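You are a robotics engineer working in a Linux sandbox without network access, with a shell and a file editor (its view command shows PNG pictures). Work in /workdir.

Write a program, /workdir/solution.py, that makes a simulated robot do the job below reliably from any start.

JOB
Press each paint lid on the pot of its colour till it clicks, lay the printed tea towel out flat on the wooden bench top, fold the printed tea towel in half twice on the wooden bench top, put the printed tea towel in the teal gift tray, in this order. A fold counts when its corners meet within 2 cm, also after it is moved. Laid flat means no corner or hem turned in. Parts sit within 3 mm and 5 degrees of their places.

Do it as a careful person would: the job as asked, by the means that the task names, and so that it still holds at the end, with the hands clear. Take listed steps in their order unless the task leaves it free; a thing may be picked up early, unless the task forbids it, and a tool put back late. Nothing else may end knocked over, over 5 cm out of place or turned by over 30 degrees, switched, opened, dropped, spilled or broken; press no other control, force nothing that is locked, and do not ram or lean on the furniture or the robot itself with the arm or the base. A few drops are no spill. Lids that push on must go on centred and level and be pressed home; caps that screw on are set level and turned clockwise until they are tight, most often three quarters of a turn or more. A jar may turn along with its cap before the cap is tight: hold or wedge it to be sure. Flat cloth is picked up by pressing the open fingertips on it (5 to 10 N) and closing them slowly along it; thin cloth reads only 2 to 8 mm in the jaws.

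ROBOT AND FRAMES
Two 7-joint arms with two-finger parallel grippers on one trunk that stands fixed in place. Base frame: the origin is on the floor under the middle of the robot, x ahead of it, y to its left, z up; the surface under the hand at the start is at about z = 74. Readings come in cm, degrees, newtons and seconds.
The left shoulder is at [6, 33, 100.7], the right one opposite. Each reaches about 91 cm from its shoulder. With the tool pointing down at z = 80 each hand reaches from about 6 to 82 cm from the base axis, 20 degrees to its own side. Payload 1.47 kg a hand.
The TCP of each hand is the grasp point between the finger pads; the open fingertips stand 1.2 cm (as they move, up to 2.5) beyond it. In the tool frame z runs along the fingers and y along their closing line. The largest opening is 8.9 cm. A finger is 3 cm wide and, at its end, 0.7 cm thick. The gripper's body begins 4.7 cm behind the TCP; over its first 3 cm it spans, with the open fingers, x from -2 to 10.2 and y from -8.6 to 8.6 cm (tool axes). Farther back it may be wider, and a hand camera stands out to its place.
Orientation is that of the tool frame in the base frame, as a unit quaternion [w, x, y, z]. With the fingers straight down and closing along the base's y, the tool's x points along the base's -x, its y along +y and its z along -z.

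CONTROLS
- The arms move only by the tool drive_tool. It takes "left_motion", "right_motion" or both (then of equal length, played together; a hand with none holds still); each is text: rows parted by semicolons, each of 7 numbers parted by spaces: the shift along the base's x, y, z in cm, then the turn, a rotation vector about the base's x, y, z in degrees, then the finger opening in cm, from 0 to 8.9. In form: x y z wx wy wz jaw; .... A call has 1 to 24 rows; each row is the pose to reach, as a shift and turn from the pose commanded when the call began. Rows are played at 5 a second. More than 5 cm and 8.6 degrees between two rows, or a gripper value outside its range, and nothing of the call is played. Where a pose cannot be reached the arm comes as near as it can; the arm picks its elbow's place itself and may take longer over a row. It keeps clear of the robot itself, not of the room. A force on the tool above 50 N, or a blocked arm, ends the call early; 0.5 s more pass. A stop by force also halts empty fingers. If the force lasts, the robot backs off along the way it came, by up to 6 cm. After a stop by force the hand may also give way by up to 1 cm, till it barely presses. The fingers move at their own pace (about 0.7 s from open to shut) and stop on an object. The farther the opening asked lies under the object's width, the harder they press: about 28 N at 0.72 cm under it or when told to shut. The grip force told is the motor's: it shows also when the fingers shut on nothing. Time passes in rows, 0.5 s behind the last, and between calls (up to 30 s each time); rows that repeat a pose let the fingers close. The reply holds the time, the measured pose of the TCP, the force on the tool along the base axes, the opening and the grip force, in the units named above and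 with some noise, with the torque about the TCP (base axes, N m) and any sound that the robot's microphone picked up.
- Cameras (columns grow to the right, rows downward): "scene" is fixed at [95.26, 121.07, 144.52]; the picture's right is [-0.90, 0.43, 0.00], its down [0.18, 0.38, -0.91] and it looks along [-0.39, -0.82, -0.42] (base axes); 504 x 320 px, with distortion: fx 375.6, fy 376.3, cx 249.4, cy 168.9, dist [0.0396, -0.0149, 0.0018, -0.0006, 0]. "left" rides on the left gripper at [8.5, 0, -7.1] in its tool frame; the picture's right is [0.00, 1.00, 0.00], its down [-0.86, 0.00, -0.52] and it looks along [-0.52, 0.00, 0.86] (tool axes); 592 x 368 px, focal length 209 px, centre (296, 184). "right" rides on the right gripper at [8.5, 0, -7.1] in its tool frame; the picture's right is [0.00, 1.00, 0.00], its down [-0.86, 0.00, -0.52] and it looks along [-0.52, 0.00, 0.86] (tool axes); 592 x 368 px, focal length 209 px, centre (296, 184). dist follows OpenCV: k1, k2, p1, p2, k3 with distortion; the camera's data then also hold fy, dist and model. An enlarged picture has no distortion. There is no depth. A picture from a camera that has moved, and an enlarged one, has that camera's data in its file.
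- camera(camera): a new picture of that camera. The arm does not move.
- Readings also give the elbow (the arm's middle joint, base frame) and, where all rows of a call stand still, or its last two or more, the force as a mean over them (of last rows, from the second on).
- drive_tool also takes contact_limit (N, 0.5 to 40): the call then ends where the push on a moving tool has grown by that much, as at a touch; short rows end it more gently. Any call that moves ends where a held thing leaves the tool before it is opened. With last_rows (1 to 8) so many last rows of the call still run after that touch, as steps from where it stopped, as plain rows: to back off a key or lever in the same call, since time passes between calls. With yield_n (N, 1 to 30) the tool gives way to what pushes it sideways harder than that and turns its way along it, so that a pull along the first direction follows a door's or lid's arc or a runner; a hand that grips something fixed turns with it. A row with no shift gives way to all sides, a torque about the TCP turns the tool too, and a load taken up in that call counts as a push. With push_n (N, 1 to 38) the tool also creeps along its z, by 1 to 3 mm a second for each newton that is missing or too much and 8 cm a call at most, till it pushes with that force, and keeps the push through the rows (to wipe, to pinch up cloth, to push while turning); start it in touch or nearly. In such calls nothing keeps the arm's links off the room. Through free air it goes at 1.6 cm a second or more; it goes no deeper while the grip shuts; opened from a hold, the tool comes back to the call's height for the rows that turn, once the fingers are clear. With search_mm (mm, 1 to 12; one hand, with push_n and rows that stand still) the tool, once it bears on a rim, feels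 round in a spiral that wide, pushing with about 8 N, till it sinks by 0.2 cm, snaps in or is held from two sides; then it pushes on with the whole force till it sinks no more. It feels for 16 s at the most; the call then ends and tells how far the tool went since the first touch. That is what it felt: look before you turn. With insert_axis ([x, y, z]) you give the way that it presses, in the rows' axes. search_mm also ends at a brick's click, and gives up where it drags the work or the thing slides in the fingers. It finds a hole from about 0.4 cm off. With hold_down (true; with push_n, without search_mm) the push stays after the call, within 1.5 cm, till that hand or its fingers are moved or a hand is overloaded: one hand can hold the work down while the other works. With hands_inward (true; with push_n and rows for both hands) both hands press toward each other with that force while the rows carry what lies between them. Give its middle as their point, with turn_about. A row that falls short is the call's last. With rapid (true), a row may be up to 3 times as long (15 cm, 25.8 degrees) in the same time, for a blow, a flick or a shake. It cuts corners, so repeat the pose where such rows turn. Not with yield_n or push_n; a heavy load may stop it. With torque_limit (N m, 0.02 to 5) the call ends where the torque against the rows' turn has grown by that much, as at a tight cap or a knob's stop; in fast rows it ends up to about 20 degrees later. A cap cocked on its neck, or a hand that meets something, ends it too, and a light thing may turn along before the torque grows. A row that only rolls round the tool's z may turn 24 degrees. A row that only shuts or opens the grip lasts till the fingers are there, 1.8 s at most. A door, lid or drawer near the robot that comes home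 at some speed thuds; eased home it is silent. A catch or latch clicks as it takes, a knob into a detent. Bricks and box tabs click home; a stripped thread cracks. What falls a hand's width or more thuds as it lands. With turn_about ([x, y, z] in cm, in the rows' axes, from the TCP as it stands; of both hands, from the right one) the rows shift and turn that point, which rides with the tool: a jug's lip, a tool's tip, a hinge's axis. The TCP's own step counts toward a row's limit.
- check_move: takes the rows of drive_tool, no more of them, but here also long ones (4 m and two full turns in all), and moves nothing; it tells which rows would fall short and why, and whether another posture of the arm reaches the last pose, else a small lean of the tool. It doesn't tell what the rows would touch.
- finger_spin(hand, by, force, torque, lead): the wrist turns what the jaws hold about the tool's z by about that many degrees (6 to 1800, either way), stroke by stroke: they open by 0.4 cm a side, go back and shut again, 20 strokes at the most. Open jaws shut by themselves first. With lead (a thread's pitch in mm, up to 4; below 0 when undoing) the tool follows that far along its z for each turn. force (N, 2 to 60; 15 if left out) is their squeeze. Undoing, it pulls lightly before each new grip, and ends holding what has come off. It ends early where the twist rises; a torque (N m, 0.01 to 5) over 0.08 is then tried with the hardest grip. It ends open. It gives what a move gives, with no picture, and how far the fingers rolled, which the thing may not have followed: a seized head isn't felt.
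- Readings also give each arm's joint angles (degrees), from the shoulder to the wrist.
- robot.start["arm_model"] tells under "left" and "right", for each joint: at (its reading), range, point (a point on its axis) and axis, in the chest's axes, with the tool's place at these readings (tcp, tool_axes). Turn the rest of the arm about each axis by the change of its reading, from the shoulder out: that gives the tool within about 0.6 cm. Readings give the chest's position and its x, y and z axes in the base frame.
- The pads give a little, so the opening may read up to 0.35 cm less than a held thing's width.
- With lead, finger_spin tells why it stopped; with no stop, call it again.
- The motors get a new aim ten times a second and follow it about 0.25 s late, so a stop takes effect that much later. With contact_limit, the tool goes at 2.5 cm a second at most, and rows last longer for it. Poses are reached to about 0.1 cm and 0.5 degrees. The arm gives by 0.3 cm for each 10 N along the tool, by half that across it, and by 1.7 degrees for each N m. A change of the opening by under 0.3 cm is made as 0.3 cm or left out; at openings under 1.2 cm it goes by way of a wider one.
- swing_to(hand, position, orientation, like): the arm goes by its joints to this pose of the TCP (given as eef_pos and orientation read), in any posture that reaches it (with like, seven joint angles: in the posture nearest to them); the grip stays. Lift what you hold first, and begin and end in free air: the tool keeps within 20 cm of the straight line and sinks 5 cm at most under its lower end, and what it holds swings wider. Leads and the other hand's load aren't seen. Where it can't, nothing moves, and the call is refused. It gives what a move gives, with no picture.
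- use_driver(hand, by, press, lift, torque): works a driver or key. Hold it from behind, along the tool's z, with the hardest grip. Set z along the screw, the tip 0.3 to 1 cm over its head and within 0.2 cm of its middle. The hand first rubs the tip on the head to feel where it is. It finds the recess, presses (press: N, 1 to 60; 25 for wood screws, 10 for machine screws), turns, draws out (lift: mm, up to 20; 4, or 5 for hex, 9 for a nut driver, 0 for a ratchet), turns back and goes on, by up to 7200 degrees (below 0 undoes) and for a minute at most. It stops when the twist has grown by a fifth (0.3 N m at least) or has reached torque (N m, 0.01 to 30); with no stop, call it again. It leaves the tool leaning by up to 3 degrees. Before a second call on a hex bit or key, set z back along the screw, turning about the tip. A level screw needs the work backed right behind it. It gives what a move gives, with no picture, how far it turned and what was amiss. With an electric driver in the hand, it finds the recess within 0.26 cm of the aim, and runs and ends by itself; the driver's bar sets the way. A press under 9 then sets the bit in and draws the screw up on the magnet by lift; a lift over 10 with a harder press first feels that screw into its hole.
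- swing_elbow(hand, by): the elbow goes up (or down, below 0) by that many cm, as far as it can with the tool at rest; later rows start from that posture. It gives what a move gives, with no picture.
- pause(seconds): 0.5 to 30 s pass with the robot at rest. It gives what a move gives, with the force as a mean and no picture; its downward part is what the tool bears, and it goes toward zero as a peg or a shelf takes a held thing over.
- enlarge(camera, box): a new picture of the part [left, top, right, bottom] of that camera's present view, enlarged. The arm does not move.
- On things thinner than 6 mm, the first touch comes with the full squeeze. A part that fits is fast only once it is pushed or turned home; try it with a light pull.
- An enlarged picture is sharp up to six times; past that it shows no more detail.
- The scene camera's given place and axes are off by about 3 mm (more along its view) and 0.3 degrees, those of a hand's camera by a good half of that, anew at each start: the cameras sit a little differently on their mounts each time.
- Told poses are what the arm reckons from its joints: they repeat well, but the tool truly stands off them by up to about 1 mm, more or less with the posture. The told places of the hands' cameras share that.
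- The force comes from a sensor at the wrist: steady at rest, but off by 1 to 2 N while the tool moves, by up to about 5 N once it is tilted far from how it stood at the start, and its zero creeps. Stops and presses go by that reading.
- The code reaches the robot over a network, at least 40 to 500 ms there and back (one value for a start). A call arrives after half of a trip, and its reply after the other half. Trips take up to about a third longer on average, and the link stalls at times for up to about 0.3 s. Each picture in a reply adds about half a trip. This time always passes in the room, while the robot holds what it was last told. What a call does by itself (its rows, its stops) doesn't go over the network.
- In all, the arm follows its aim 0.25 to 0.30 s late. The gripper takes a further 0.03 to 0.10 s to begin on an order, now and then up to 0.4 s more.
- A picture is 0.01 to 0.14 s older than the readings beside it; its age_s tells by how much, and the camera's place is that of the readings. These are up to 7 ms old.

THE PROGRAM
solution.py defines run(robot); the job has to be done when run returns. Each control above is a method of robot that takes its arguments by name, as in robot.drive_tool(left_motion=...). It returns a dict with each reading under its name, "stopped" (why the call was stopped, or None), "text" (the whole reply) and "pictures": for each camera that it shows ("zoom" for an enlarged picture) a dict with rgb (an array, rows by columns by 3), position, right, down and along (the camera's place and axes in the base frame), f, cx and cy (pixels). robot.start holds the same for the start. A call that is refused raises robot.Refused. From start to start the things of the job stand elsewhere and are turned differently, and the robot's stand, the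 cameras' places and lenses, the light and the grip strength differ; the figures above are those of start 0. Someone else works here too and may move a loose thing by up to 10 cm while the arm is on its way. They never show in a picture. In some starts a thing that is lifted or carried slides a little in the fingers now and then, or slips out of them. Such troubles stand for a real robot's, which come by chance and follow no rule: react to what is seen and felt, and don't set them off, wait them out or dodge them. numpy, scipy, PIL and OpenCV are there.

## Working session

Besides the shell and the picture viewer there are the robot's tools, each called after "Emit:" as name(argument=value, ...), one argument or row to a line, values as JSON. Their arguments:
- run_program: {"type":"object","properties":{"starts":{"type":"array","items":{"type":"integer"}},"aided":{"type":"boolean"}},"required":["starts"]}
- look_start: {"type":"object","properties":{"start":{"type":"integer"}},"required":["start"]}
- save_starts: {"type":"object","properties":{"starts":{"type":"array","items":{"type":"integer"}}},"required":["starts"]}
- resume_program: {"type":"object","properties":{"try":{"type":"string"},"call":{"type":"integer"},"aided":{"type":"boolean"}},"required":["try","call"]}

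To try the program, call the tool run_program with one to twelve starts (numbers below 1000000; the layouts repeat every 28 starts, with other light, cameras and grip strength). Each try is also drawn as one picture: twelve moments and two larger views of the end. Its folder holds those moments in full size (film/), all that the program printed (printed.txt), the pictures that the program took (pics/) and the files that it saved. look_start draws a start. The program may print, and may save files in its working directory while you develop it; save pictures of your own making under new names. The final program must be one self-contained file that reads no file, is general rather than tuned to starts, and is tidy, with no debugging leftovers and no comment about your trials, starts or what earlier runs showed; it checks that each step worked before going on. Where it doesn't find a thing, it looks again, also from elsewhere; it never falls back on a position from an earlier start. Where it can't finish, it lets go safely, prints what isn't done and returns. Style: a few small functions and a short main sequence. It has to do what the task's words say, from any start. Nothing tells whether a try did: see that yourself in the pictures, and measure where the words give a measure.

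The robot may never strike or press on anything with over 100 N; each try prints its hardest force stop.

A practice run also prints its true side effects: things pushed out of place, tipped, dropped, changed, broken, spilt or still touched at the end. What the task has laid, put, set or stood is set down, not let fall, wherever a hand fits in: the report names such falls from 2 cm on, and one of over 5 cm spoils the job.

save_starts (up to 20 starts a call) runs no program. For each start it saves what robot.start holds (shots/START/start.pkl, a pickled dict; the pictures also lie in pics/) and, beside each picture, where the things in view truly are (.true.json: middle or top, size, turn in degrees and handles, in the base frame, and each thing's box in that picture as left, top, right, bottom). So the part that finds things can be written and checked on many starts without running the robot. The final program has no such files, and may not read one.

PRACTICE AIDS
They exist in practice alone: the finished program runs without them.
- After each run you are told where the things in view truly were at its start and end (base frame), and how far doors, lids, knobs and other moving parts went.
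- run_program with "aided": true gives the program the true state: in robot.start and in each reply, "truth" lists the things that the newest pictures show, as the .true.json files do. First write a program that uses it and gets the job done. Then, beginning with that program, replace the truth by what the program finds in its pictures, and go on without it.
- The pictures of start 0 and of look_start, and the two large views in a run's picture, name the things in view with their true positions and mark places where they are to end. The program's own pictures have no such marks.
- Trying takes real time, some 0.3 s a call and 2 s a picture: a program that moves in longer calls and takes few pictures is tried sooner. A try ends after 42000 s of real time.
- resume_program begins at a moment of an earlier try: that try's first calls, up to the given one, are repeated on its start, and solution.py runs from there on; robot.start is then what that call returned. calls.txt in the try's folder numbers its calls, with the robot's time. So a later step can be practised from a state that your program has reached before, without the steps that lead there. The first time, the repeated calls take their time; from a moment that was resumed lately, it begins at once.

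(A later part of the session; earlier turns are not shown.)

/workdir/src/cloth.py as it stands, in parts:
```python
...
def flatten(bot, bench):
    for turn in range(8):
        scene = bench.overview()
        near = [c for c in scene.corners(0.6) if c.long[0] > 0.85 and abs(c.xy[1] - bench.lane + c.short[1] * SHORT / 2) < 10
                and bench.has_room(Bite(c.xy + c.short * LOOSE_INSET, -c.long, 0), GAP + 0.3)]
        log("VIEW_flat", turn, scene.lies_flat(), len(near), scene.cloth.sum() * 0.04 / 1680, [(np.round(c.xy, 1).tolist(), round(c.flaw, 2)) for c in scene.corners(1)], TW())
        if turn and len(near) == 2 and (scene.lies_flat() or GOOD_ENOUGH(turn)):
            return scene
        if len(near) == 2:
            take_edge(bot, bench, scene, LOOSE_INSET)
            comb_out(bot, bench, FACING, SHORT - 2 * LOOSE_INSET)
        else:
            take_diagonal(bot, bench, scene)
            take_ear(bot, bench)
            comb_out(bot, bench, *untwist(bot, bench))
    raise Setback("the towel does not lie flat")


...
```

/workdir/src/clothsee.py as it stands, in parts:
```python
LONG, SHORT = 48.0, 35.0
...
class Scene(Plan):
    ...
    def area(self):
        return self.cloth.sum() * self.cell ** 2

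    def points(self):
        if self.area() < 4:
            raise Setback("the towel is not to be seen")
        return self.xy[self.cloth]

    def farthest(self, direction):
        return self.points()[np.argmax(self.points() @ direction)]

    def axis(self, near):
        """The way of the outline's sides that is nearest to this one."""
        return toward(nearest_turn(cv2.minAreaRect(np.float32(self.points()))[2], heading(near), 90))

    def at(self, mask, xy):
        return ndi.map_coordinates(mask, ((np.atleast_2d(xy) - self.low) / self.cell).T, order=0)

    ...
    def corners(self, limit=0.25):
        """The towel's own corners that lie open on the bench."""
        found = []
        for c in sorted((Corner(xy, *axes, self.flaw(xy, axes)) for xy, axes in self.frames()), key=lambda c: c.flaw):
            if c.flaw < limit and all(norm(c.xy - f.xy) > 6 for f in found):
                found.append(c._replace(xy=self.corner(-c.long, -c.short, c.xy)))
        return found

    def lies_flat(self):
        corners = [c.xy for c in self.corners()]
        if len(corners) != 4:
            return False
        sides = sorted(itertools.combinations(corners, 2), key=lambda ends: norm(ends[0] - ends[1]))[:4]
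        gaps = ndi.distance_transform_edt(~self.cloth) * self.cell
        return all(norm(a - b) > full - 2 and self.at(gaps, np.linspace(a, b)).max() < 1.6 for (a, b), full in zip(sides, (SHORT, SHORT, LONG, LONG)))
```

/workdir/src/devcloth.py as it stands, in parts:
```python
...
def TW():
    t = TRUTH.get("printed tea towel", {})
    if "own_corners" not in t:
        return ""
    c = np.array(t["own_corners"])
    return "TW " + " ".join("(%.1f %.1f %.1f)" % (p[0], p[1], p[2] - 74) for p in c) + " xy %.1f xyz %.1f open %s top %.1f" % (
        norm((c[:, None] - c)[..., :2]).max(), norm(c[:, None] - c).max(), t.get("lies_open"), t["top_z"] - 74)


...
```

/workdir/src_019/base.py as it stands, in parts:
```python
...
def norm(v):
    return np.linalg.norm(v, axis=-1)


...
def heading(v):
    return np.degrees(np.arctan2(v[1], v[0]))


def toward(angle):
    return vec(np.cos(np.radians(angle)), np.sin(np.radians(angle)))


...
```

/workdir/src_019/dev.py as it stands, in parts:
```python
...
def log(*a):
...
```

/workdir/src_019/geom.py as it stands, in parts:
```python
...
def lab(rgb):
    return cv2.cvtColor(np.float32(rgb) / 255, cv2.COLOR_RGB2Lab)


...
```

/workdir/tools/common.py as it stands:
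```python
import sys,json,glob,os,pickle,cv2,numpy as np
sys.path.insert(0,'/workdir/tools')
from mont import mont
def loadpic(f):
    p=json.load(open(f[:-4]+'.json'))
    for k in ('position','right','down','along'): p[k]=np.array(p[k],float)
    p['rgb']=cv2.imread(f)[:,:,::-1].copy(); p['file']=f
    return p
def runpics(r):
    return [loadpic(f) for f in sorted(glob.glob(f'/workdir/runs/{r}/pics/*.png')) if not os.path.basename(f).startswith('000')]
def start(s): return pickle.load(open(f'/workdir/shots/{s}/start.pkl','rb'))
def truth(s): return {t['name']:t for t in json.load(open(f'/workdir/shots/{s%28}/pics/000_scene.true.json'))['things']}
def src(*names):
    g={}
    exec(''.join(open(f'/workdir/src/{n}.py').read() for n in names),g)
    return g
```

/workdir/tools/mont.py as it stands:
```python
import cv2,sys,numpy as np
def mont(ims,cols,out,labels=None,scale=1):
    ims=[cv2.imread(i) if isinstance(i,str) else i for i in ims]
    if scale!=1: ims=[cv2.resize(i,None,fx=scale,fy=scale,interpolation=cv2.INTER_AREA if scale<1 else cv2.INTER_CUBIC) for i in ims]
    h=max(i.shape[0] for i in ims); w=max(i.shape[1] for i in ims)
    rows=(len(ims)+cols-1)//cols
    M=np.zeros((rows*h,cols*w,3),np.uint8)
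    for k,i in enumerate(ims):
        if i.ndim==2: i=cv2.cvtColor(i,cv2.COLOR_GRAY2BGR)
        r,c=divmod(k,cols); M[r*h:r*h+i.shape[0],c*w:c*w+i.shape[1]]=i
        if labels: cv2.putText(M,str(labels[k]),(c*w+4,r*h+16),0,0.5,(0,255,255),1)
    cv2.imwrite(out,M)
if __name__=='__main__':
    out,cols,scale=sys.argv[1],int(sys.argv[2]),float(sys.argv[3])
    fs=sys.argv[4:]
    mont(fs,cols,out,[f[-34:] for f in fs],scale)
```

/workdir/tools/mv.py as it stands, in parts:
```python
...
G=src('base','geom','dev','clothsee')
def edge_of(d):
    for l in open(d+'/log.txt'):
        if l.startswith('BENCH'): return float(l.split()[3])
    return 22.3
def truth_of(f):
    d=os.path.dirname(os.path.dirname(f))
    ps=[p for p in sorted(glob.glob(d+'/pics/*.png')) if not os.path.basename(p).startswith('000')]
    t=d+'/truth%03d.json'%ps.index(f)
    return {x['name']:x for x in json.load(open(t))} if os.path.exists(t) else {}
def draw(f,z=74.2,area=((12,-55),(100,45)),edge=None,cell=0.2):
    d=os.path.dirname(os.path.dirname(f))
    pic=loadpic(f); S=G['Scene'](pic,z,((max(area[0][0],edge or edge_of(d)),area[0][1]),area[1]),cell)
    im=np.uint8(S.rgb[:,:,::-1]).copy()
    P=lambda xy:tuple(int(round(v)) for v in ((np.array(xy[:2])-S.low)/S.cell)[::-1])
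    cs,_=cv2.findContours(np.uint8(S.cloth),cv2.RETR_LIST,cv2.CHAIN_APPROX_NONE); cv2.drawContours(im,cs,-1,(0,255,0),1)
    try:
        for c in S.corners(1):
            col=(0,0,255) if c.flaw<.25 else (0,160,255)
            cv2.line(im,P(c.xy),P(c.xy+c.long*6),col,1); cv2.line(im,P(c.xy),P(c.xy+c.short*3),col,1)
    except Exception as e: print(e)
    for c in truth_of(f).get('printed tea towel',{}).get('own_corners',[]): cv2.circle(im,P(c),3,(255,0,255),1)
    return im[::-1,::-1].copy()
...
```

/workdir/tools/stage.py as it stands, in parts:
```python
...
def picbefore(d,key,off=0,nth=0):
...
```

Emit:
resume_program(
  try="013_start24",
  call=77,
  aided=true,
)

```text
start 24: the program ran to its end; ended at 283 s after 66 calls; force stops 0; side effects: none; picture: runs/020_start24/film.png
truly, at the start (base frame, cm): red paint lid middle [43.4, -45.1, 75.5], turned -151.0 degrees; yellow paint lid middle [27.1, -66.1, 74.6], turned 152.0 degrees; green paint lid middle [30.4, -48.8, 75.5], turned 130.0 degrees; blue paint lid middle [49.6, -63.5, 74.6], turned -60.0 degrees; orange paint lid middle [27.2, -42.2, 75.1], turned -1.0 degrees; black paint lid middle [36.3, -62.8, 74.6], turned -109.0 degrees; printed tea towel middle [63.2, 34.3, 76.0], its own corners [[67.9, 40.7, 74.1], [60.5, 40.2, 74.1], [64.6, 36.1, 74.8], [66.4, 40.2, 75.3]], 21% lying open; wooden bench top top [62.3, -12.8, 74.0], turned 90.0 degrees; towel tray top [35.1, 28.4, 74.4], turned -92.0 degrees; teal gift tray middle [35.1, 28.4, 75.7], turned -92.0 degrees; lid board middle [37.6, -48.7, 74.4], turned -86.0 degrees; paint set middle [55.3, -48.8, 76.1], turned -90.0 degrees
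truly, at the end (base frame, cm): red paint lid middle [43.4, -45.1, 75.5], turned -151.0 degrees; yellow paint lid middle [27.1, -66.1, 74.6], turned 152.0 degrees; green paint lid middle [30.4, -48.8, 75.5], turned 130.0 degrees; blue paint lid middle [49.6, -63.5, 74.6], turned -60.0 degrees; orange paint lid middle [27.2, -42.2, 75.1], turned -1.0 degrees; black paint lid middle [36.3, -62.8, 74.6], turned -109.0 degrees; printed tea towel middle [35.3, 28.5, 74.9], its own corners [[27.4, 40.7, 74.5], [27.0, 40.3, 75.4], [27.8, 40.8, 75.5], [28.9, 38.8, 74.7]], 27% lying open; wooden bench top top [62.3, -12.8, 74.0], turned 90.0 degrees; towel tray top [35.1, 28.4, 74.4], turned -92.0 degrees; teal gift tray middle [35.1, 28.4, 75.7], turned -92.0 degrees; lid board middle [37.6, -48.7, 74.4], turned -86.0 degrees; paint set middle [55.3, -48.8, 76.1], turned -90.0 degrees
```

```bash
cd /workdir; cat > tools/lg.sh <<'EOF'
#!/bin/sh
# lg.sh RUN_startS [regex]: notes of a try without the move lines
grep -vE "^(#[0-9]+ \[[0-9]+\] (t=|PIC)|TRAYSEEN|Z_)" /workdir/runs/$1/log.txt | grep -E "${2:-.}" | sed 's/np.float64//g; s/TW //; s/\], \[/ | /g; s/[][,]//g' | cut -c1-${3:-200}
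EOF
chmod +x tools/lg.sh; tools/lg.sh 020_start24; ls runs/020_start24/pics | grep png | tr '\n' ' '
```

```text
ENDS 3.0 26.52 7.63 26.19 -27.97 (74.7 -27.9 1.5) (74.5 6.6 1.6) (26.7 7.0 1.1) (26.9 -27.1 1.1) xy 59.3 xyz 59.3 open 1.0 top 1.6
PRESS 4.7 6.9
HELD True 0.16 0.29 (74.6 -28.2 1.4) (74.2 6.8 1.6) (29.4 6.9 3.8) (29.1 -26.8 4.1) xy 57.2 xyz 57.3 open 0.97 top 4.1
TAILS 55.0 -10.7 55.5 5.3 55.0 -30.1 (54.2 -29.9 1.5) (54.5 4.9 1.6) (46.6 6.0 8.3) (46.5 -27.0 8.3) xy 36.7 xyz 37.3 open 0.53 top 8.4
LAID 58.61 5.08 58.35 -30.42 (58.1 -30.0 0.9) (58.3 4.9 0.6) (57.6 4.4 0.5) (57.3 -29.0 0.6) xy 34.9 xyz 34.9 open 0.51 top 1.7
SPINE 34.97 -11.87 -0.43 (58.1 -30.0 0.9) (58.3 4.9 0.6) (57.6 4.4 0.5) (57.3 -29.0 0.6) xy 34.9 xyz 34.9 open 0.51 top 1.7
PRESS 3.8
OPENEDGE 55.1 -12.92 -0.4 0.36 (54.8 -30.0 1.0) (55.5 5.2 0.6) (54.8 4.8 0.4) (54.1 -28.7 0.4) xy 35.2 xyz 35.2 open 0.46 top 5.4
PRESS 1.9
RIDGE 0.65 (57.1 -26.0 0.9) (57.6 1.6 0.4) (56.9 1.2 0.4) (56.2 -24.5 0.5) xy 27.6 xyz 27.6 open 0.41 top 5.4
UP (51.5 -14.0 3.0) (52.1 -11.3 2.3) (52.6 -11.3 3.5) (51.0 -14.5 5.1) xy 3.6 xyz 4.4 open 0.07 top 20.2
HUNG (19.8 7.0 2.0) (17.3 7.0 1.4) (17.3 7.8 2.7) (20.0 6.5 4.0) xy 3.0 xyz 3.8 open 0.07 top 18.9
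DOWN (27.8 7.8 0.1) (26.6 7.6 0.6) (27.5 8.1 0.8) (30.0 6.1 0.3) xy 3.7 xyz 3.7 open 0.24 top 4.3
FOLDED (27.8 7.8 0.1) (26.6 7.6 0.6) (27.5 8.1 0.8) (30.0 6.1 0.3) xy 3.7 xyz 3.7 open 0.27 top 2.6
QUARTER 39.78 -4.68 17.89 -4.24
PRESS 2.4 1.1
SPINEHELD 0.52 1.04 (27.0 8.1 0.1) (25.9 8.0 0.5) (26.7 8.3 0.6) (29.2 6.4 0.3) xy 3.7 xyz 3.7 open 0.23 top 5.9
HUNG (21.7 40.4 5.6) (19.1 40.0 5.8) (19.3 40.6 7.0) (21.0 39.6 6.7) xy 2.6 xyz 2.8 open 0.07 top 23.6
DOWN (27.4 40.7 0.5) (27.0 40.4 1.4) (28.0 40.8 1.5) (28.9 38.8 0.7) xy 2.5 xyz 2.6 open 0.24 top 5.0
END (27.4 40.7 0.5) (27.0 40.3 1.4) (27.8 40.8 1.5) (28.9 38.8 0.7) xy 2.4 xyz 2.5 open 0.27 top 3.7
105_left.png 108_left.png 109_right.png 111_left.png 112_right.png 119_zoom.png 122_left.png 123_right.png 127_left.png 128_right.png 131_right.png 137_left.png 143_zoom.png 146_scene.png 149_scene.png 151_left.png 154_left.png 156_left.png 157_right.png 168_zoom.png 169_zoom.png 172_scene.png 174_left.png 177_left.png 
```

```bash
cd /workdir; grep -A8 "^TAILS" runs/020_start24/log.txt | cut -c1-250 | sed -n 2,4p; cat > tools/im.py <<'EOF'
# im.py cols scale RUN_startS:callnum,callnum[@l,t,r,b] ... -> tmp/a.png
import sys,glob; sys.path.insert(0,'/workdir/tools')
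from common import *
ims=[];lab=[]
for a in sys.argv[3:]:
    a,*box=a.split('@'); d,ns=a.split(':')
    for n in ns.split(','):
        f=glob.glob(f'/workdir/runs/{d}/pics/{int(n):03d}_*.png')[0]
        im=cv2.imread(f)
        if box:
            l,t,r,b=map(int,box[0].split(',')); im=im[t:b,l:r]
        ims.append(im); lab.append(d[4:]+':'+n)
h=max(i.shape[0] for i in ims); w=max(i.shape[1] for i in ims)
ims=[cv2.resize(i,(w,h)) for i in ims]
mont(ims,int(sys.argv[1]),'/workdir/tmp/a.png',lab,float(sys.argv[2]))
EOF
python tools/im.py 3 1 020_start24:127,128,137,154,157,177
```

```text
#18 [188] t=196.1  l n=8 [53.31, 3.53, 74.76, 269.08, -30.1, 0.32] F[0.3, 0.2, -0.3] w0.16 j7=96 | r n=8 [52.93, -28.34, 74.86, 89.08, -29.9, 0.32] F[0.0, -0.2, 0.3] w0.29 j7=79 |   
#19 [223] t=199.2  l n=9 [57.45, 3.61, 77.25, 268.66, -29.99, 0.68] F[0.5, 0.1, -0.5] w1.37 j7=108 | r n=9 [58.22, -28.39, 79.25, 89.08, -29.9, 0.32] F[0.2, -0.6, 0.3] w1.37 j7=81 |   ['left hand out of reach, approached as far as the arm can: row 9 
#20 [232] t=201.7  l n=4 [53.32, 3.67, 83.98, 269.03, -0.24, 0.08] F[0.1, 0.3, -0.1] w8.84 j7=86 | r n=4 [53.0, -28.36, 84.02, 89.35, -0.08, 0.08] F[0.2, -0.4, 0.0] w8.84 j7=87 |   
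```

View /workdir/tmp/a.png

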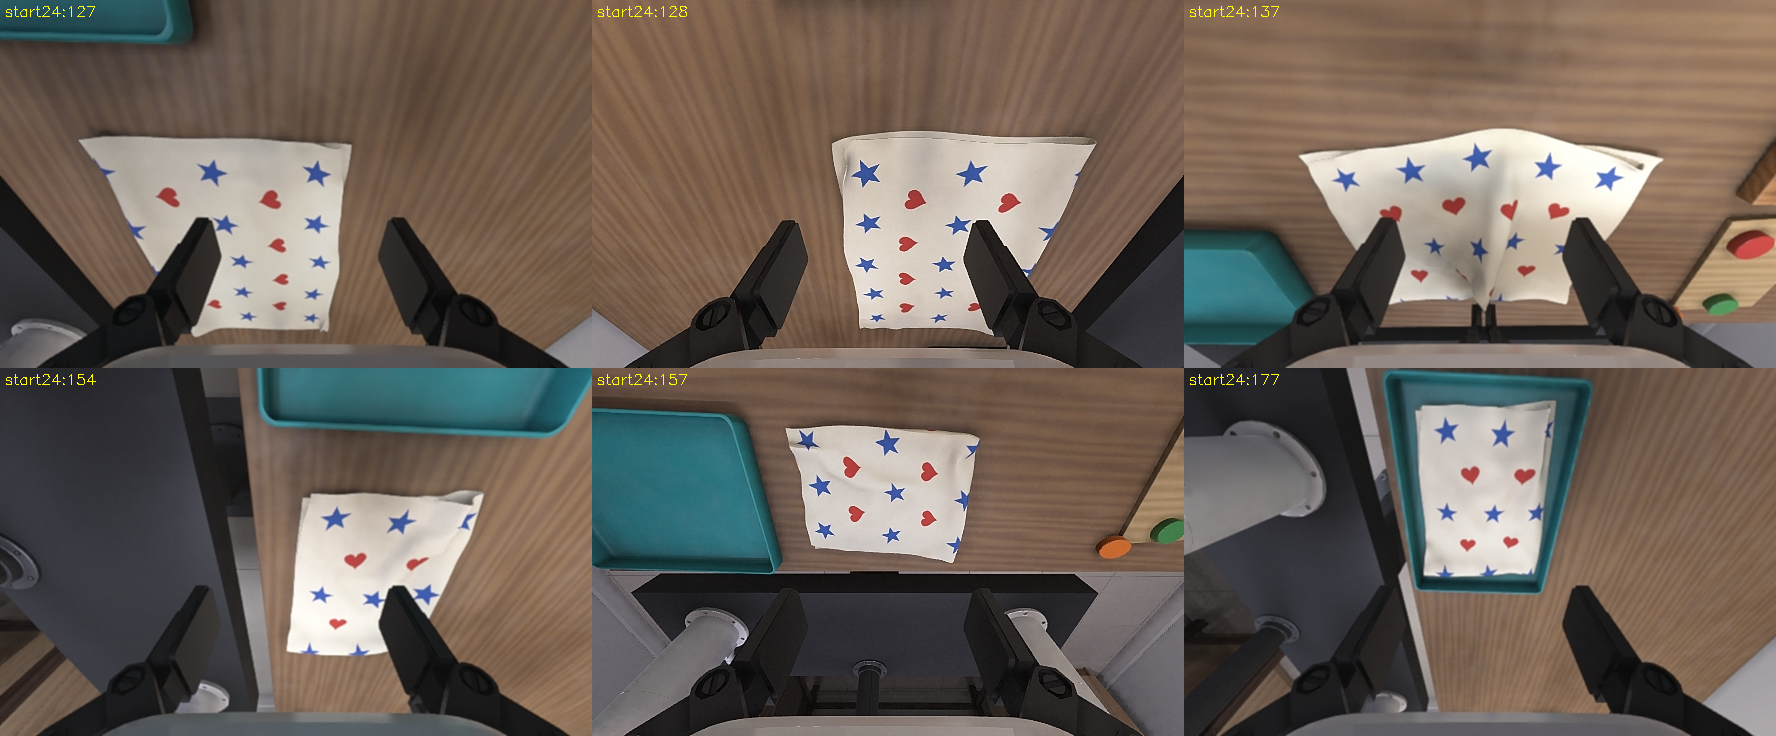

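```bash
cd /workdir; cat tools/stage.py | head -30; cat > tmp/flat.py <<'EOF'
import sys,re; sys.path.insert(0,'/workdir/tools')
from mv import *
import itertools
rows=[]
for d in sorted(sum((glob.glob(f'/workdir/runs/{r}_*') for r in sys.argv[1].split(',')),[])):
    n=sum(l.startswith('VIEW_flat') for l in open(d+'/log.txt'))
    for k in range(n):
        f=picbefore(d,'VIEW_flat',0,k)
        t=truth_of(f).get('printed tea towel')
        if not t or t['lies_open']<0.9: continue
        c=np.array(t['own_corners'])[:,:2]
        ds=sorted(np.linalg.norm(a-b) for a,b in itertools.combinations(c,2))
        S=G['Scene'](loadpic(f),74.2,((edge_of(d),-60),(100,45)))
        (_,size,_)=cv2.minAreaRect(np.float32(S.points()))
        print(d.split('/')[-1],k,t['lies_open'],np.round(ds,1),'| area %d'%S.area(),np.round(sorted(size),1),[round(float(x.flaw),2) for x in S.corners(1)],S.lies_flat(), getattr(S,'dbg',''))
EOF
python tmp/flat.py 012,013
```

```text
# stage.py RUN KEY cols scale [offset] [nth] : montage of the picture taken just before the log line starting with KEY
import sys,re; sys.path.insert(0,'/workdir/tools')
from common import *
def picbefore(d,key,off=0,nth=0):
    k=None;ks=[]
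    for l in open(d+'/log.txt'):
        m=re.search(r'PIC (\d+)',l)
        if m: k=int(m.group(1))
        if l.startswith(key): ks.append(k)
    if len(ks)<=nth or not ks: return None
    ps=[p for p in sorted(glob.glob(d+'/pics/*.png')) if not os.path.basename(p).startswith('000')]
    return ps[ks[nth]+off]
if __name__=='__main__':
    run,key,cols,scale=sys.argv[1],sys.argv[2],int(sys.argv[3]),float(sys.argv[4])
    off=int(sys.argv[5]) if len(sys.argv)>5 else 0
    nth=int(sys.argv[6]) if len(sys.argv)>6 else 0
    fs=[];lab=[]
    for d in sorted(glob.glob(f'/workdir/runs/{run}_start*'),key=lambda d:int(d.split('start')[-1])):
        f=picbefore(d,key,off,nth)
        if f: fs.append(f); lab.append(d.split('start')[-1]+' '+os.path.basename(f))
    mont(fs,cols,'/workdir/tmp/a.png',lab,scale)
012_start25 1 0.99 [34.6 35.1 48.3 49.1 59.5 60.3] | area 1771 [36.5 51.6] [0.0, 0.0, 0.04] False 
012_start25 2 0.91 [34.2 34.7 39.5 39.9 52.5 52.6] | area 1640 [36.7 46.9] [0.0, 0.04] False 
012_start25 3 1.0 [34.6 35.3 48.6 49.2 60.  60.2] | area 1808 [36.8 51.5] [0.0, 0.0, 0.0, 0.0] True 
012_start32 3 1.0 [33.6 34.9 48.1 49.1 58.2 60.7] | area 1809 [37.  51.7] [0.0, 0.0, 0.0, 0.0] False 
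012_start7 3 0.98 [33.8 34.2 47.3 48.6 57.7 59.9] | area 1727 [36.2 50.5] [0.0, 0.0, 0.65] False 
012_start7 4 0.9 [32.5 33.3 40.1 41.4 50.6 54.1] | area 1613 [37.  46.5] [0.0, 0.0] False 
012_start7 5 0.99 [33.5 34.8 47.9 49.5 59.1 59.9] | area 1765 [36.6 51.2] [0.0, 0.0, 0.0, 0.45] False 
013_start1 3 1.0 [34.6 34.6 47.7 48.9 58.8 60. ] | area 1766 [37.  50.4] [0.0, 0.0, 0.0, 0.47] False 
013_start1 4 1.0 [34.3 35.  47.6 49.  59.1 59.7] | area 1792 [37.  50.9] [0.0, 0.0, 0.08, 0.18] True 
013_start13 2 1.0 [34.5 34.7 47.9 48.3 58.3 60.2] | area 1776 [36.7 51.1] [0.0, 0.0, 0.0, 0.04] True 
013_start18 1 0.97 [34.3 34.7 48.5 49.4 59.2 60.5] | area 1749 [36.8 50.5] [0.0, 0.0, 0.0] False 
013_start18 2 0.94 [34.7 35.  44.  49.6 57.8 58.8] | area 1664 [37.6 49.8] [0.0, 0.0, 0.61] False 
013_start2 1 0.92 [28.7 35.1 45.2 49.2 56.  57.6] | area 1626 [36.  49.4] [0.0, 0.0, 0.0] False 
013_start2 2 1.0 [34.4 34.6 48.8 48.9 59.5 60.1] | area 1778 [36.7 50.6] [0.0, 0.0, 0.0] False 
013_start2 3 1.0 [34.3 35.2 48.  48.8 58.9 60.2] | area 1779 [36.7 50.9] [0.0, 0.0, 0.0] False 
013_start2 7 0.99 [34.2 34.4 47.5 48.8 58.  60.2] | area 1752 [36.4 50.8] [0.0, 0.26, 0.53] False 
013_start20 3 1.0 [33.7 34.6 48.2 48.3 57.4 60.7] | area 1772 [36.7 50.9] [0.0, 0.0, 0.0, 0.04] True 
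013_start24 1 1.0 [33.5 35.  47.1 48.9 58.7 59.2] | area 1774 [36.7 50.8] [0.0, 0.0, 0.0] False 
013_start24 2 1.0 [34.1 34.5 47.8 47.8 58.3 59.3] | area 1797 [36.8 51.1] [0.0, 0.0, 0.07, 0.08] True 
013_start25 1 0.99 [33.  35.  48.7 48.8 59.1 59.8] | area 1769 [36.8 50.8] [0.0, 0.0, 0.0, 0.0] True 
013_start27 1 1.0 [34.1 35.  48.9 49.7 59.9 60.5] | area 1720 [36.1 50.2] [0.0, 0.0, 0.0] False 
013_start27 2 1.0 [34.4 35.  47.5 48.7 58.5 60.2] | area 1755 [36.5 50.7] [0.0, 0.0, 0.0, 0.78] False 
013_start27 3 1.0 [34.  35.  48.5 49.2 58.8 60.8] | area 1741 [36.4 50.5] [0.0, 0.0, 0.0, 0.0] True 
013_start4 1 0.97 [32.9 35.  48.7 49.  59.2 59.7] | area 1739 [36.5 50.7] [0.0, 0.0, 0.18] False 
013_start4 2 1.0 [34.7 34.7 47.8 47.8 58.8 59.4] | area 1796 [36.9 51.2] [0.0, 0.0, 0.18, 0.19] True 
013_start4 3 1.0 [34.1 35.3 48.8 49.6 60.2 60.2] | area 1797 [36.8 51.3] [0.0, 0.0, 0.0, 0.24] True 
013_start53 5 0.98 [33.3 34.  47.1 48.2 57.4 59.3] | area 1738 [36.6 50.5] [0.0, 0.08, 0.43, 0.69] False 
013_start7 1 0.99 [33.7 35.  48.9 49.  59.5 60.1] | area 1750 [36.4 51. ] [0.0, 0.0, 0.0, 0.32] False 
013_start7 2 1.0 [34.7 34.9 48.  48.  58.9 59.7] | area 1780 [36.7 51.3] [0.0, 0.0, 0.0] False 
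013_start7 3 1.0 [34.8 35.1 48.9 49.6 60.1 60.7] | area 1781 [36.7 51.1] [0.0, 0.0, 0.0, 0.27] False 
```

```bash
cd /workdir; python tools/mv.py 013 18:VIEW_flat:0:1,4:VIEW_flat:0:1,53:VIEW_flat:0:5,2:VIEW_flat:0:7,7:VIEW_flat:0:1,25:VIEW_flat:0:1,27:VIEW_flat:0:1,24:VIEW_flat:0:1 4 1.2 74.2 22 -52 90 22
```

```text
(no output)
```

View /workdir/tmp/a.png

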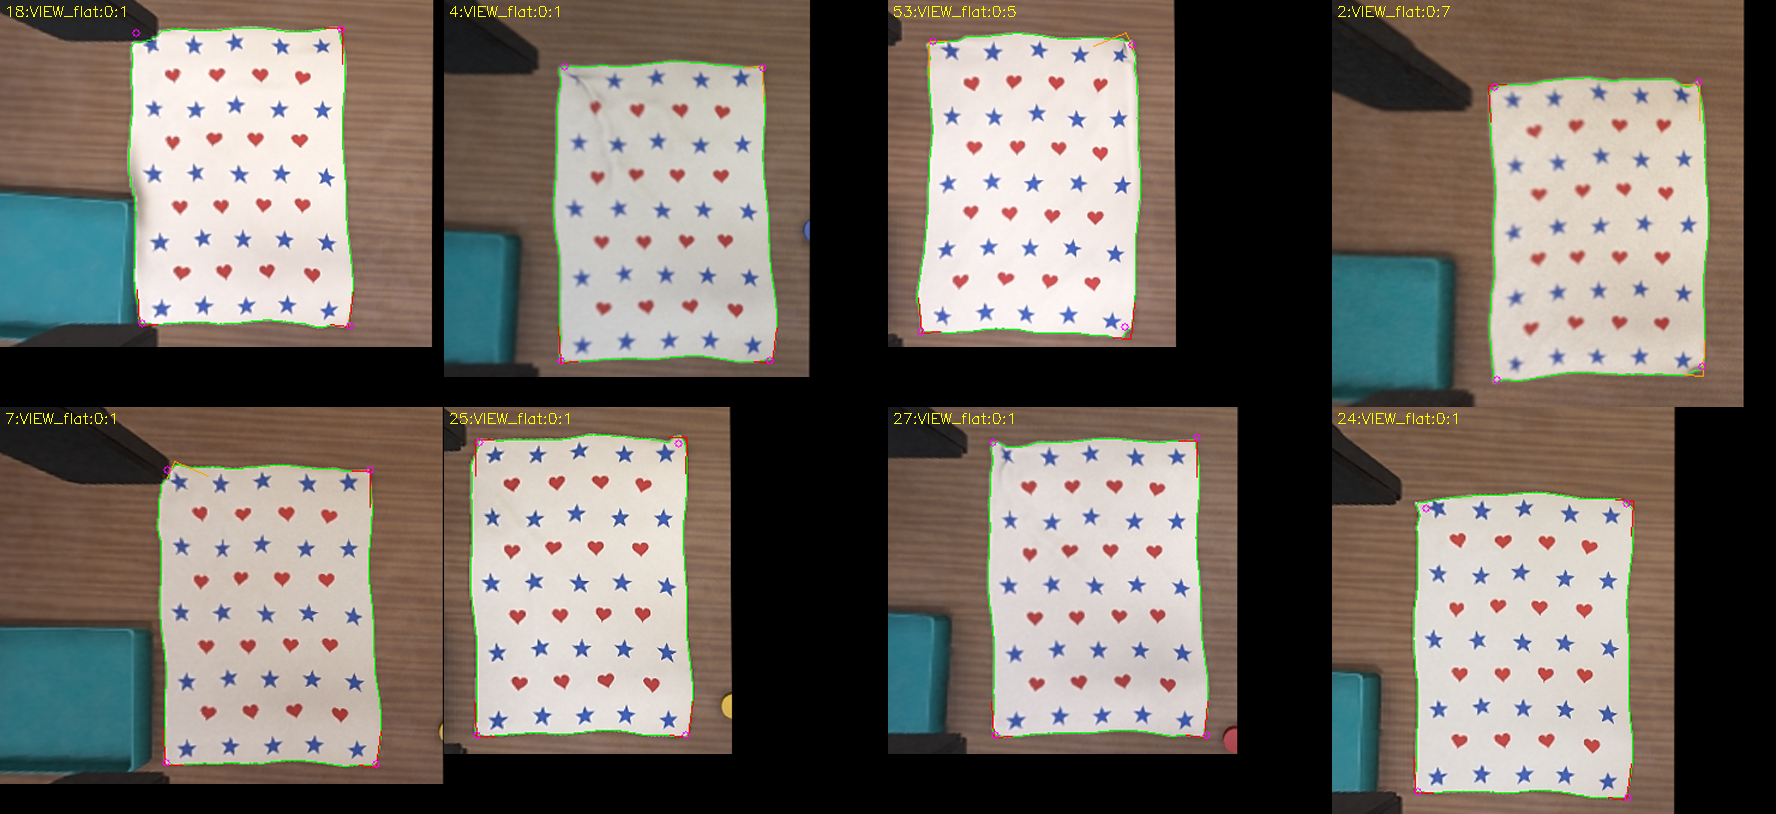

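```bash
cd /workdir; python - <<'EOF'
s=open('src/clothsee.py').read()
i=s.index('    def lies_flat')
s=s[:i]+'''    def tips(self):
        """The four ends of the outline's diagonals, in order round it."""
        return np.array([self.farthest(toward(heading(self.axis((1, 0))) + a)) for a in (45, 135, 225, 315)])

    def lies_flat(self):
        """Whether the whole print shows, with full sides and a margin beyond each corner star."""
        if len(self.stars) < 25 or self.area() < LONG * SHORT:
            return False
        sides = list(zip(self.tips(), np.roll(self.tips(), -1, 0), (LONG, SHORT, LONG, SHORT)))
        gaps = ndi.distance_transform_edt(~self.cloth) * self.cell
        self.dbg = np.round([(norm(a - b), self.at(gaps, np.linspace(a, b)).max(), norm(self.stars - a).min()) for a, b, _ in sides], 1).T.tolist()
        return all(norm(a - b) > full - 1.5 and self.at(gaps, np.linspace(a, b)).max() < 1.6 and norm(self.stars - a).min() > 2.8 for a, b, full in sides)
'''
open('src/clothsee.py','w').write(s)
s=open('tmp/flat.py').read()
s=s.replace("np.round(sorted(size),1),[round(float(x.flaw),2) for x in S.corners(1)],","len(S.stars),").replace("np.round(ds,1)","np.round(ds[:4],1)")
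open('tmp/flat.py','w').write(s)
EOF
python tmp/flat.py 012,013 | sed 's/, / /g'
```

```text
012_start25 1 0.99 [34.6 35.1 48.3 49.1] | area 1771 25 True [[49.8 34.8 48.2 34.9] [0.2 0.0 0.0 0.8] [4.6 4.0 4.0 3.5]]
012_start25 2 0.91 [34.2 34.7 39.5 39.9] | area 1640 20 False 
012_start25 3 1.0 [34.6 35.3 48.6 49.2] | area 1808 25 True [[49.6 35.6 49.6 34.8] [0.2 1.0 0.2 0.0] [3.9 4.6 4.2 3.8]]
012_start32 3 1.0 [33.6 34.9 48.1 49.1] | area 1809 25 True [[49.6 35.2 49.6 33.8] [0.0 0.0 0.4 1.2] [3.5 4.1 4.0 4.1]]
012_start7 3 0.98 [33.8 34.2 47.3 48.6] | area 1727 24 False 
012_start7 4 0.9 [32.5 33.3 40.1 41.4] | area 1613 20 False 
012_start7 5 0.99 [33.5 34.8 47.9 49.5] | area 1765 25 True [[49.3 35.1 49.3 34.3] [0.6 0.0 0.0 1.2] [4.1 4.3 3.8 3.7]]
013_start1 3 1.0 [34.6 34.6 47.7 48.9] | area 1766 25 True [[48.9 34.4 48.1 34.7] [0.6 0.6 0.0 0.0] [4.2 4.2 3.4 3.3]]
013_start1 4 1.0 [34.3 35.  47.6 49. ] | area 1792 25 True [[48.2 34.6 49.0 34.8] [0.6 0.0 0.0 0.0] [3.9 4.1 3.7 3.5]]
013_start13 2 1.0 [34.5 34.7 47.9 48.3] | area 1776 25 True [[49.0 33.8 48.9 34.8] [0.2 0.0 0.0 0.4] [4.0 3.9 3.4 3.9]]
013_start18 1 0.97 [34.3 34.7 48.5 49.4] | area 1749 25 False [[46.4 34.4 49.4 34.1] [0.0 0.6 0.0 0.2] [3.1 4.0 4.0 3.9]]
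013_start18 2 0.94 [34.7 35.  44.  49.6] | area 1664 21 False 
013_start2 1 0.92 [28.7 35.1 45.2 49.2] | area 1626 20 False 
013_start2 2 1.0 [34.4 34.6 48.8 48.9] | area 1778 23 False 
013_start2 3 1.0 [34.3 35.2 48.  48.8] | area 1779 23 False 
013_start2 7 0.99 [34.2 34.4 47.5 48.8] | area 1752 22 False 
013_start20 3 1.0 [33.7 34.6 48.2 48.3] | area 1772 25 True [[48.1 35.0 48.6 34.2] [0.3 0.2 0.0 0.0] [3.5 4.2 3.4 3.6]]
013_start24 1 1.0 [33.5 35.  47.1 48.9] | area 1774 25 True [[47.8 34.8 48.0 35.6] [0.2 0.6 0.4 0.0] [3.3 4.2 3.7 3.7]]
013_start24 2 1.0 [34.1 34.5 47.8 47.8] | area 1797 25 True [[49.2 34.8 48.8 35.0] [0.2 0.0 0.0 0.6] [4.3 4.1 3.5 3.6]]
013_start25 1 0.99 [33.  35.  48.7 48.8] | area 1769 25 True [[48.8 35.2 49.4 33.6] [0.0 0.6 0.0 0.8] [3.6 4.0 4.0 3.7]]
013_start27 1 1.0 [34.1 35.  48.9 49.7] | area 1720 24 False 
013_start27 2 1.0 [34.4 35.  47.5 48.7] | area 1755 25 True [[48.0 34.6 48.6 34.0] [0.2 0.0 0.0 0.2] [3.3 4.0 3.8 3.7]]
013_start27 3 1.0 [34.  35.  48.5 49.2] | area 1741 25 False [[48.4 34.6 48.4 33.4] [0.0 0.4 0.0 0.0] [3.5 3.6 3.9 3.6]]
013_start4 1 0.97 [32.9 35.  48.7 49. ] | area 1739 24 False 
013_start4 2 1.0 [34.7 34.7 47.8 47.8] | area 1796 25 True [[49.0 34.8 48.8 35.2] [0.2 0.0 0.0 0.2] [4.2 4.0 4.1 3.6]]
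013_start4 3 1.0 [34.1 35.3 48.8 49.6] | area 1797 25 True [[48.8 35.5 49.4 35.0] [0.4 0.6 0.2 0.6] [3.9 4.3 3.8 4.2]]
013_start53 5 0.98 [33.3 34.  47.1 48.2] | area 1738 25 True [[47.6 33.6 49.0 33.8] [1.0 0.6 0.0 0.0] [3.8 4.2 3.2 2.8]]
013_start7 1 0.99 [33.7 35.  48.9 49. ] | area 1750 25 False [[49.0 35.0 48.4 33.0] [0.0 0.4 0.4 0.0] [2.4 4.2 3.9 3.7]]
013_start7 2 1.0 [34.7 34.9 48.  48. ] | area 1780 25 False [[48.8 35.0 49.2 32.4] [0.0 0.0 0.4 0.8] [2.3 3.7 4.0 3.8]]
013_start7 3 1.0 [34.8 35.1 48.9 49.6] | area 1781 25 False [[49.2 35.0 49.2 33.4] [0.0 0.6 0.2 0.0] [3.0 3.8 4.0 4.2]]
```

```bash
cd /workdir; cat > tmp/st.py <<'EOF'
import sys,re; sys.path.insert(0,'/workdir/tools')
from mv import *
from scipy import ndimage as ndi
for s,k in ((2,2),(2,7),(27,1),(4,1),(24,1),(18,1),(53,5),(13,2),(1,3),(20,3),(7,1),(25,1)):
    d=f'/workdir/runs/013_start{s}'
    f=picbefore(d,'VIEW_flat',0,k)
    S=G['Scene'](loadpic(f),74.2,((edge_of(d),-60),(100,45)))
    r,g,b=G['shades'](S.rgb)
    base=np.median((b-r)[S.cloth])
    out=[]
    for m in ((b-g>0.2)&(b-r>0.3)&S.clear,(b-g>0.12)&(b-r>0.18)&S.clear&(g-r<1.3*(b-g))):
        st=cv2.connectedComponentsWithStats(np.uint8(m&S.cloth))[2][1:,-1]*.04
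        out.append((len(st),np.sort(st)[:5].round(1).tolist(),round(float(np.median(st)),1)))
    print(s,k,round(float(base),2),*out)
EOF
python tmp/st.py
```

```text
2 2 -0.12 (25, [1.2, 1.2, 1.3, 1.3, 1.4], 1.6) (25, [1.9, 2.0, 2.0, 2.1, 2.1], 2.3)
2 7 -0.12 (25, [1.0, 1.3, 1.3, 1.4, 1.4], 1.6) (25, [1.7, 2.0, 2.1, 2.1, 2.1], 2.3)
27 1 -0.05 (25, [1.2, 1.8, 2.4, 2.4, 2.4], 2.6) (25, [2.0, 2.6, 3.2, 3.3, 3.3], 3.4)
4 1 -0.04 (24, [1.7, 1.9, 2.0, 2.0, 2.0], 2.3) (24, [2.5, 2.7, 2.7, 2.9, 3.0], 3.2)
24 1 -0.06 (25, [2.3, 2.4, 2.5, 2.6, 2.7], 2.9) (25, [3.2, 3.3, 3.4, 3.4, 3.6], 3.8)
18 1 -0.07 (25, [1.8, 1.9, 2.0, 2.2, 2.2], 2.4) (25, [2.4, 2.6, 2.8, 2.8, 3.0], 3.2)
53 5 -0.05 (25, [1.7, 2.1, 2.1, 2.2, 2.3], 2.5) (25, [2.2, 2.9, 2.9, 3.0, 3.0], 3.3)
13 2 0.0 (25, [2.7, 2.8, 2.8, 2.8, 2.8], 2.9) (25, [3.4, 3.4, 3.5, 3.6, 3.6], 3.7)
1 3 -0.1 (25, [1.8, 1.9, 2.0, 2.0, 2.0], 2.2) (25, [2.5, 2.6, 2.7, 2.7, 2.8], 2.9)
20 3 -0.02 (25, [2.5, 2.6, 2.6, 2.6, 2.6], 2.9) (25, [3.6, 3.6, 3.6, 3.7, 3.7], 3.8)
7 1 -0.12 (25, [1.4, 1.9, 1.9, 2.0, 2.0], 2.3) (25, [2.1, 2.6, 2.7, 2.7, 2.8], 3.0)
25 1 -0.07 (25, [2.1, 2.4, 2.4, 2.4, 2.6], 3.0) (25, [2.9, 2.9, 3.2, 3.2, 3.3], 3.8)
```

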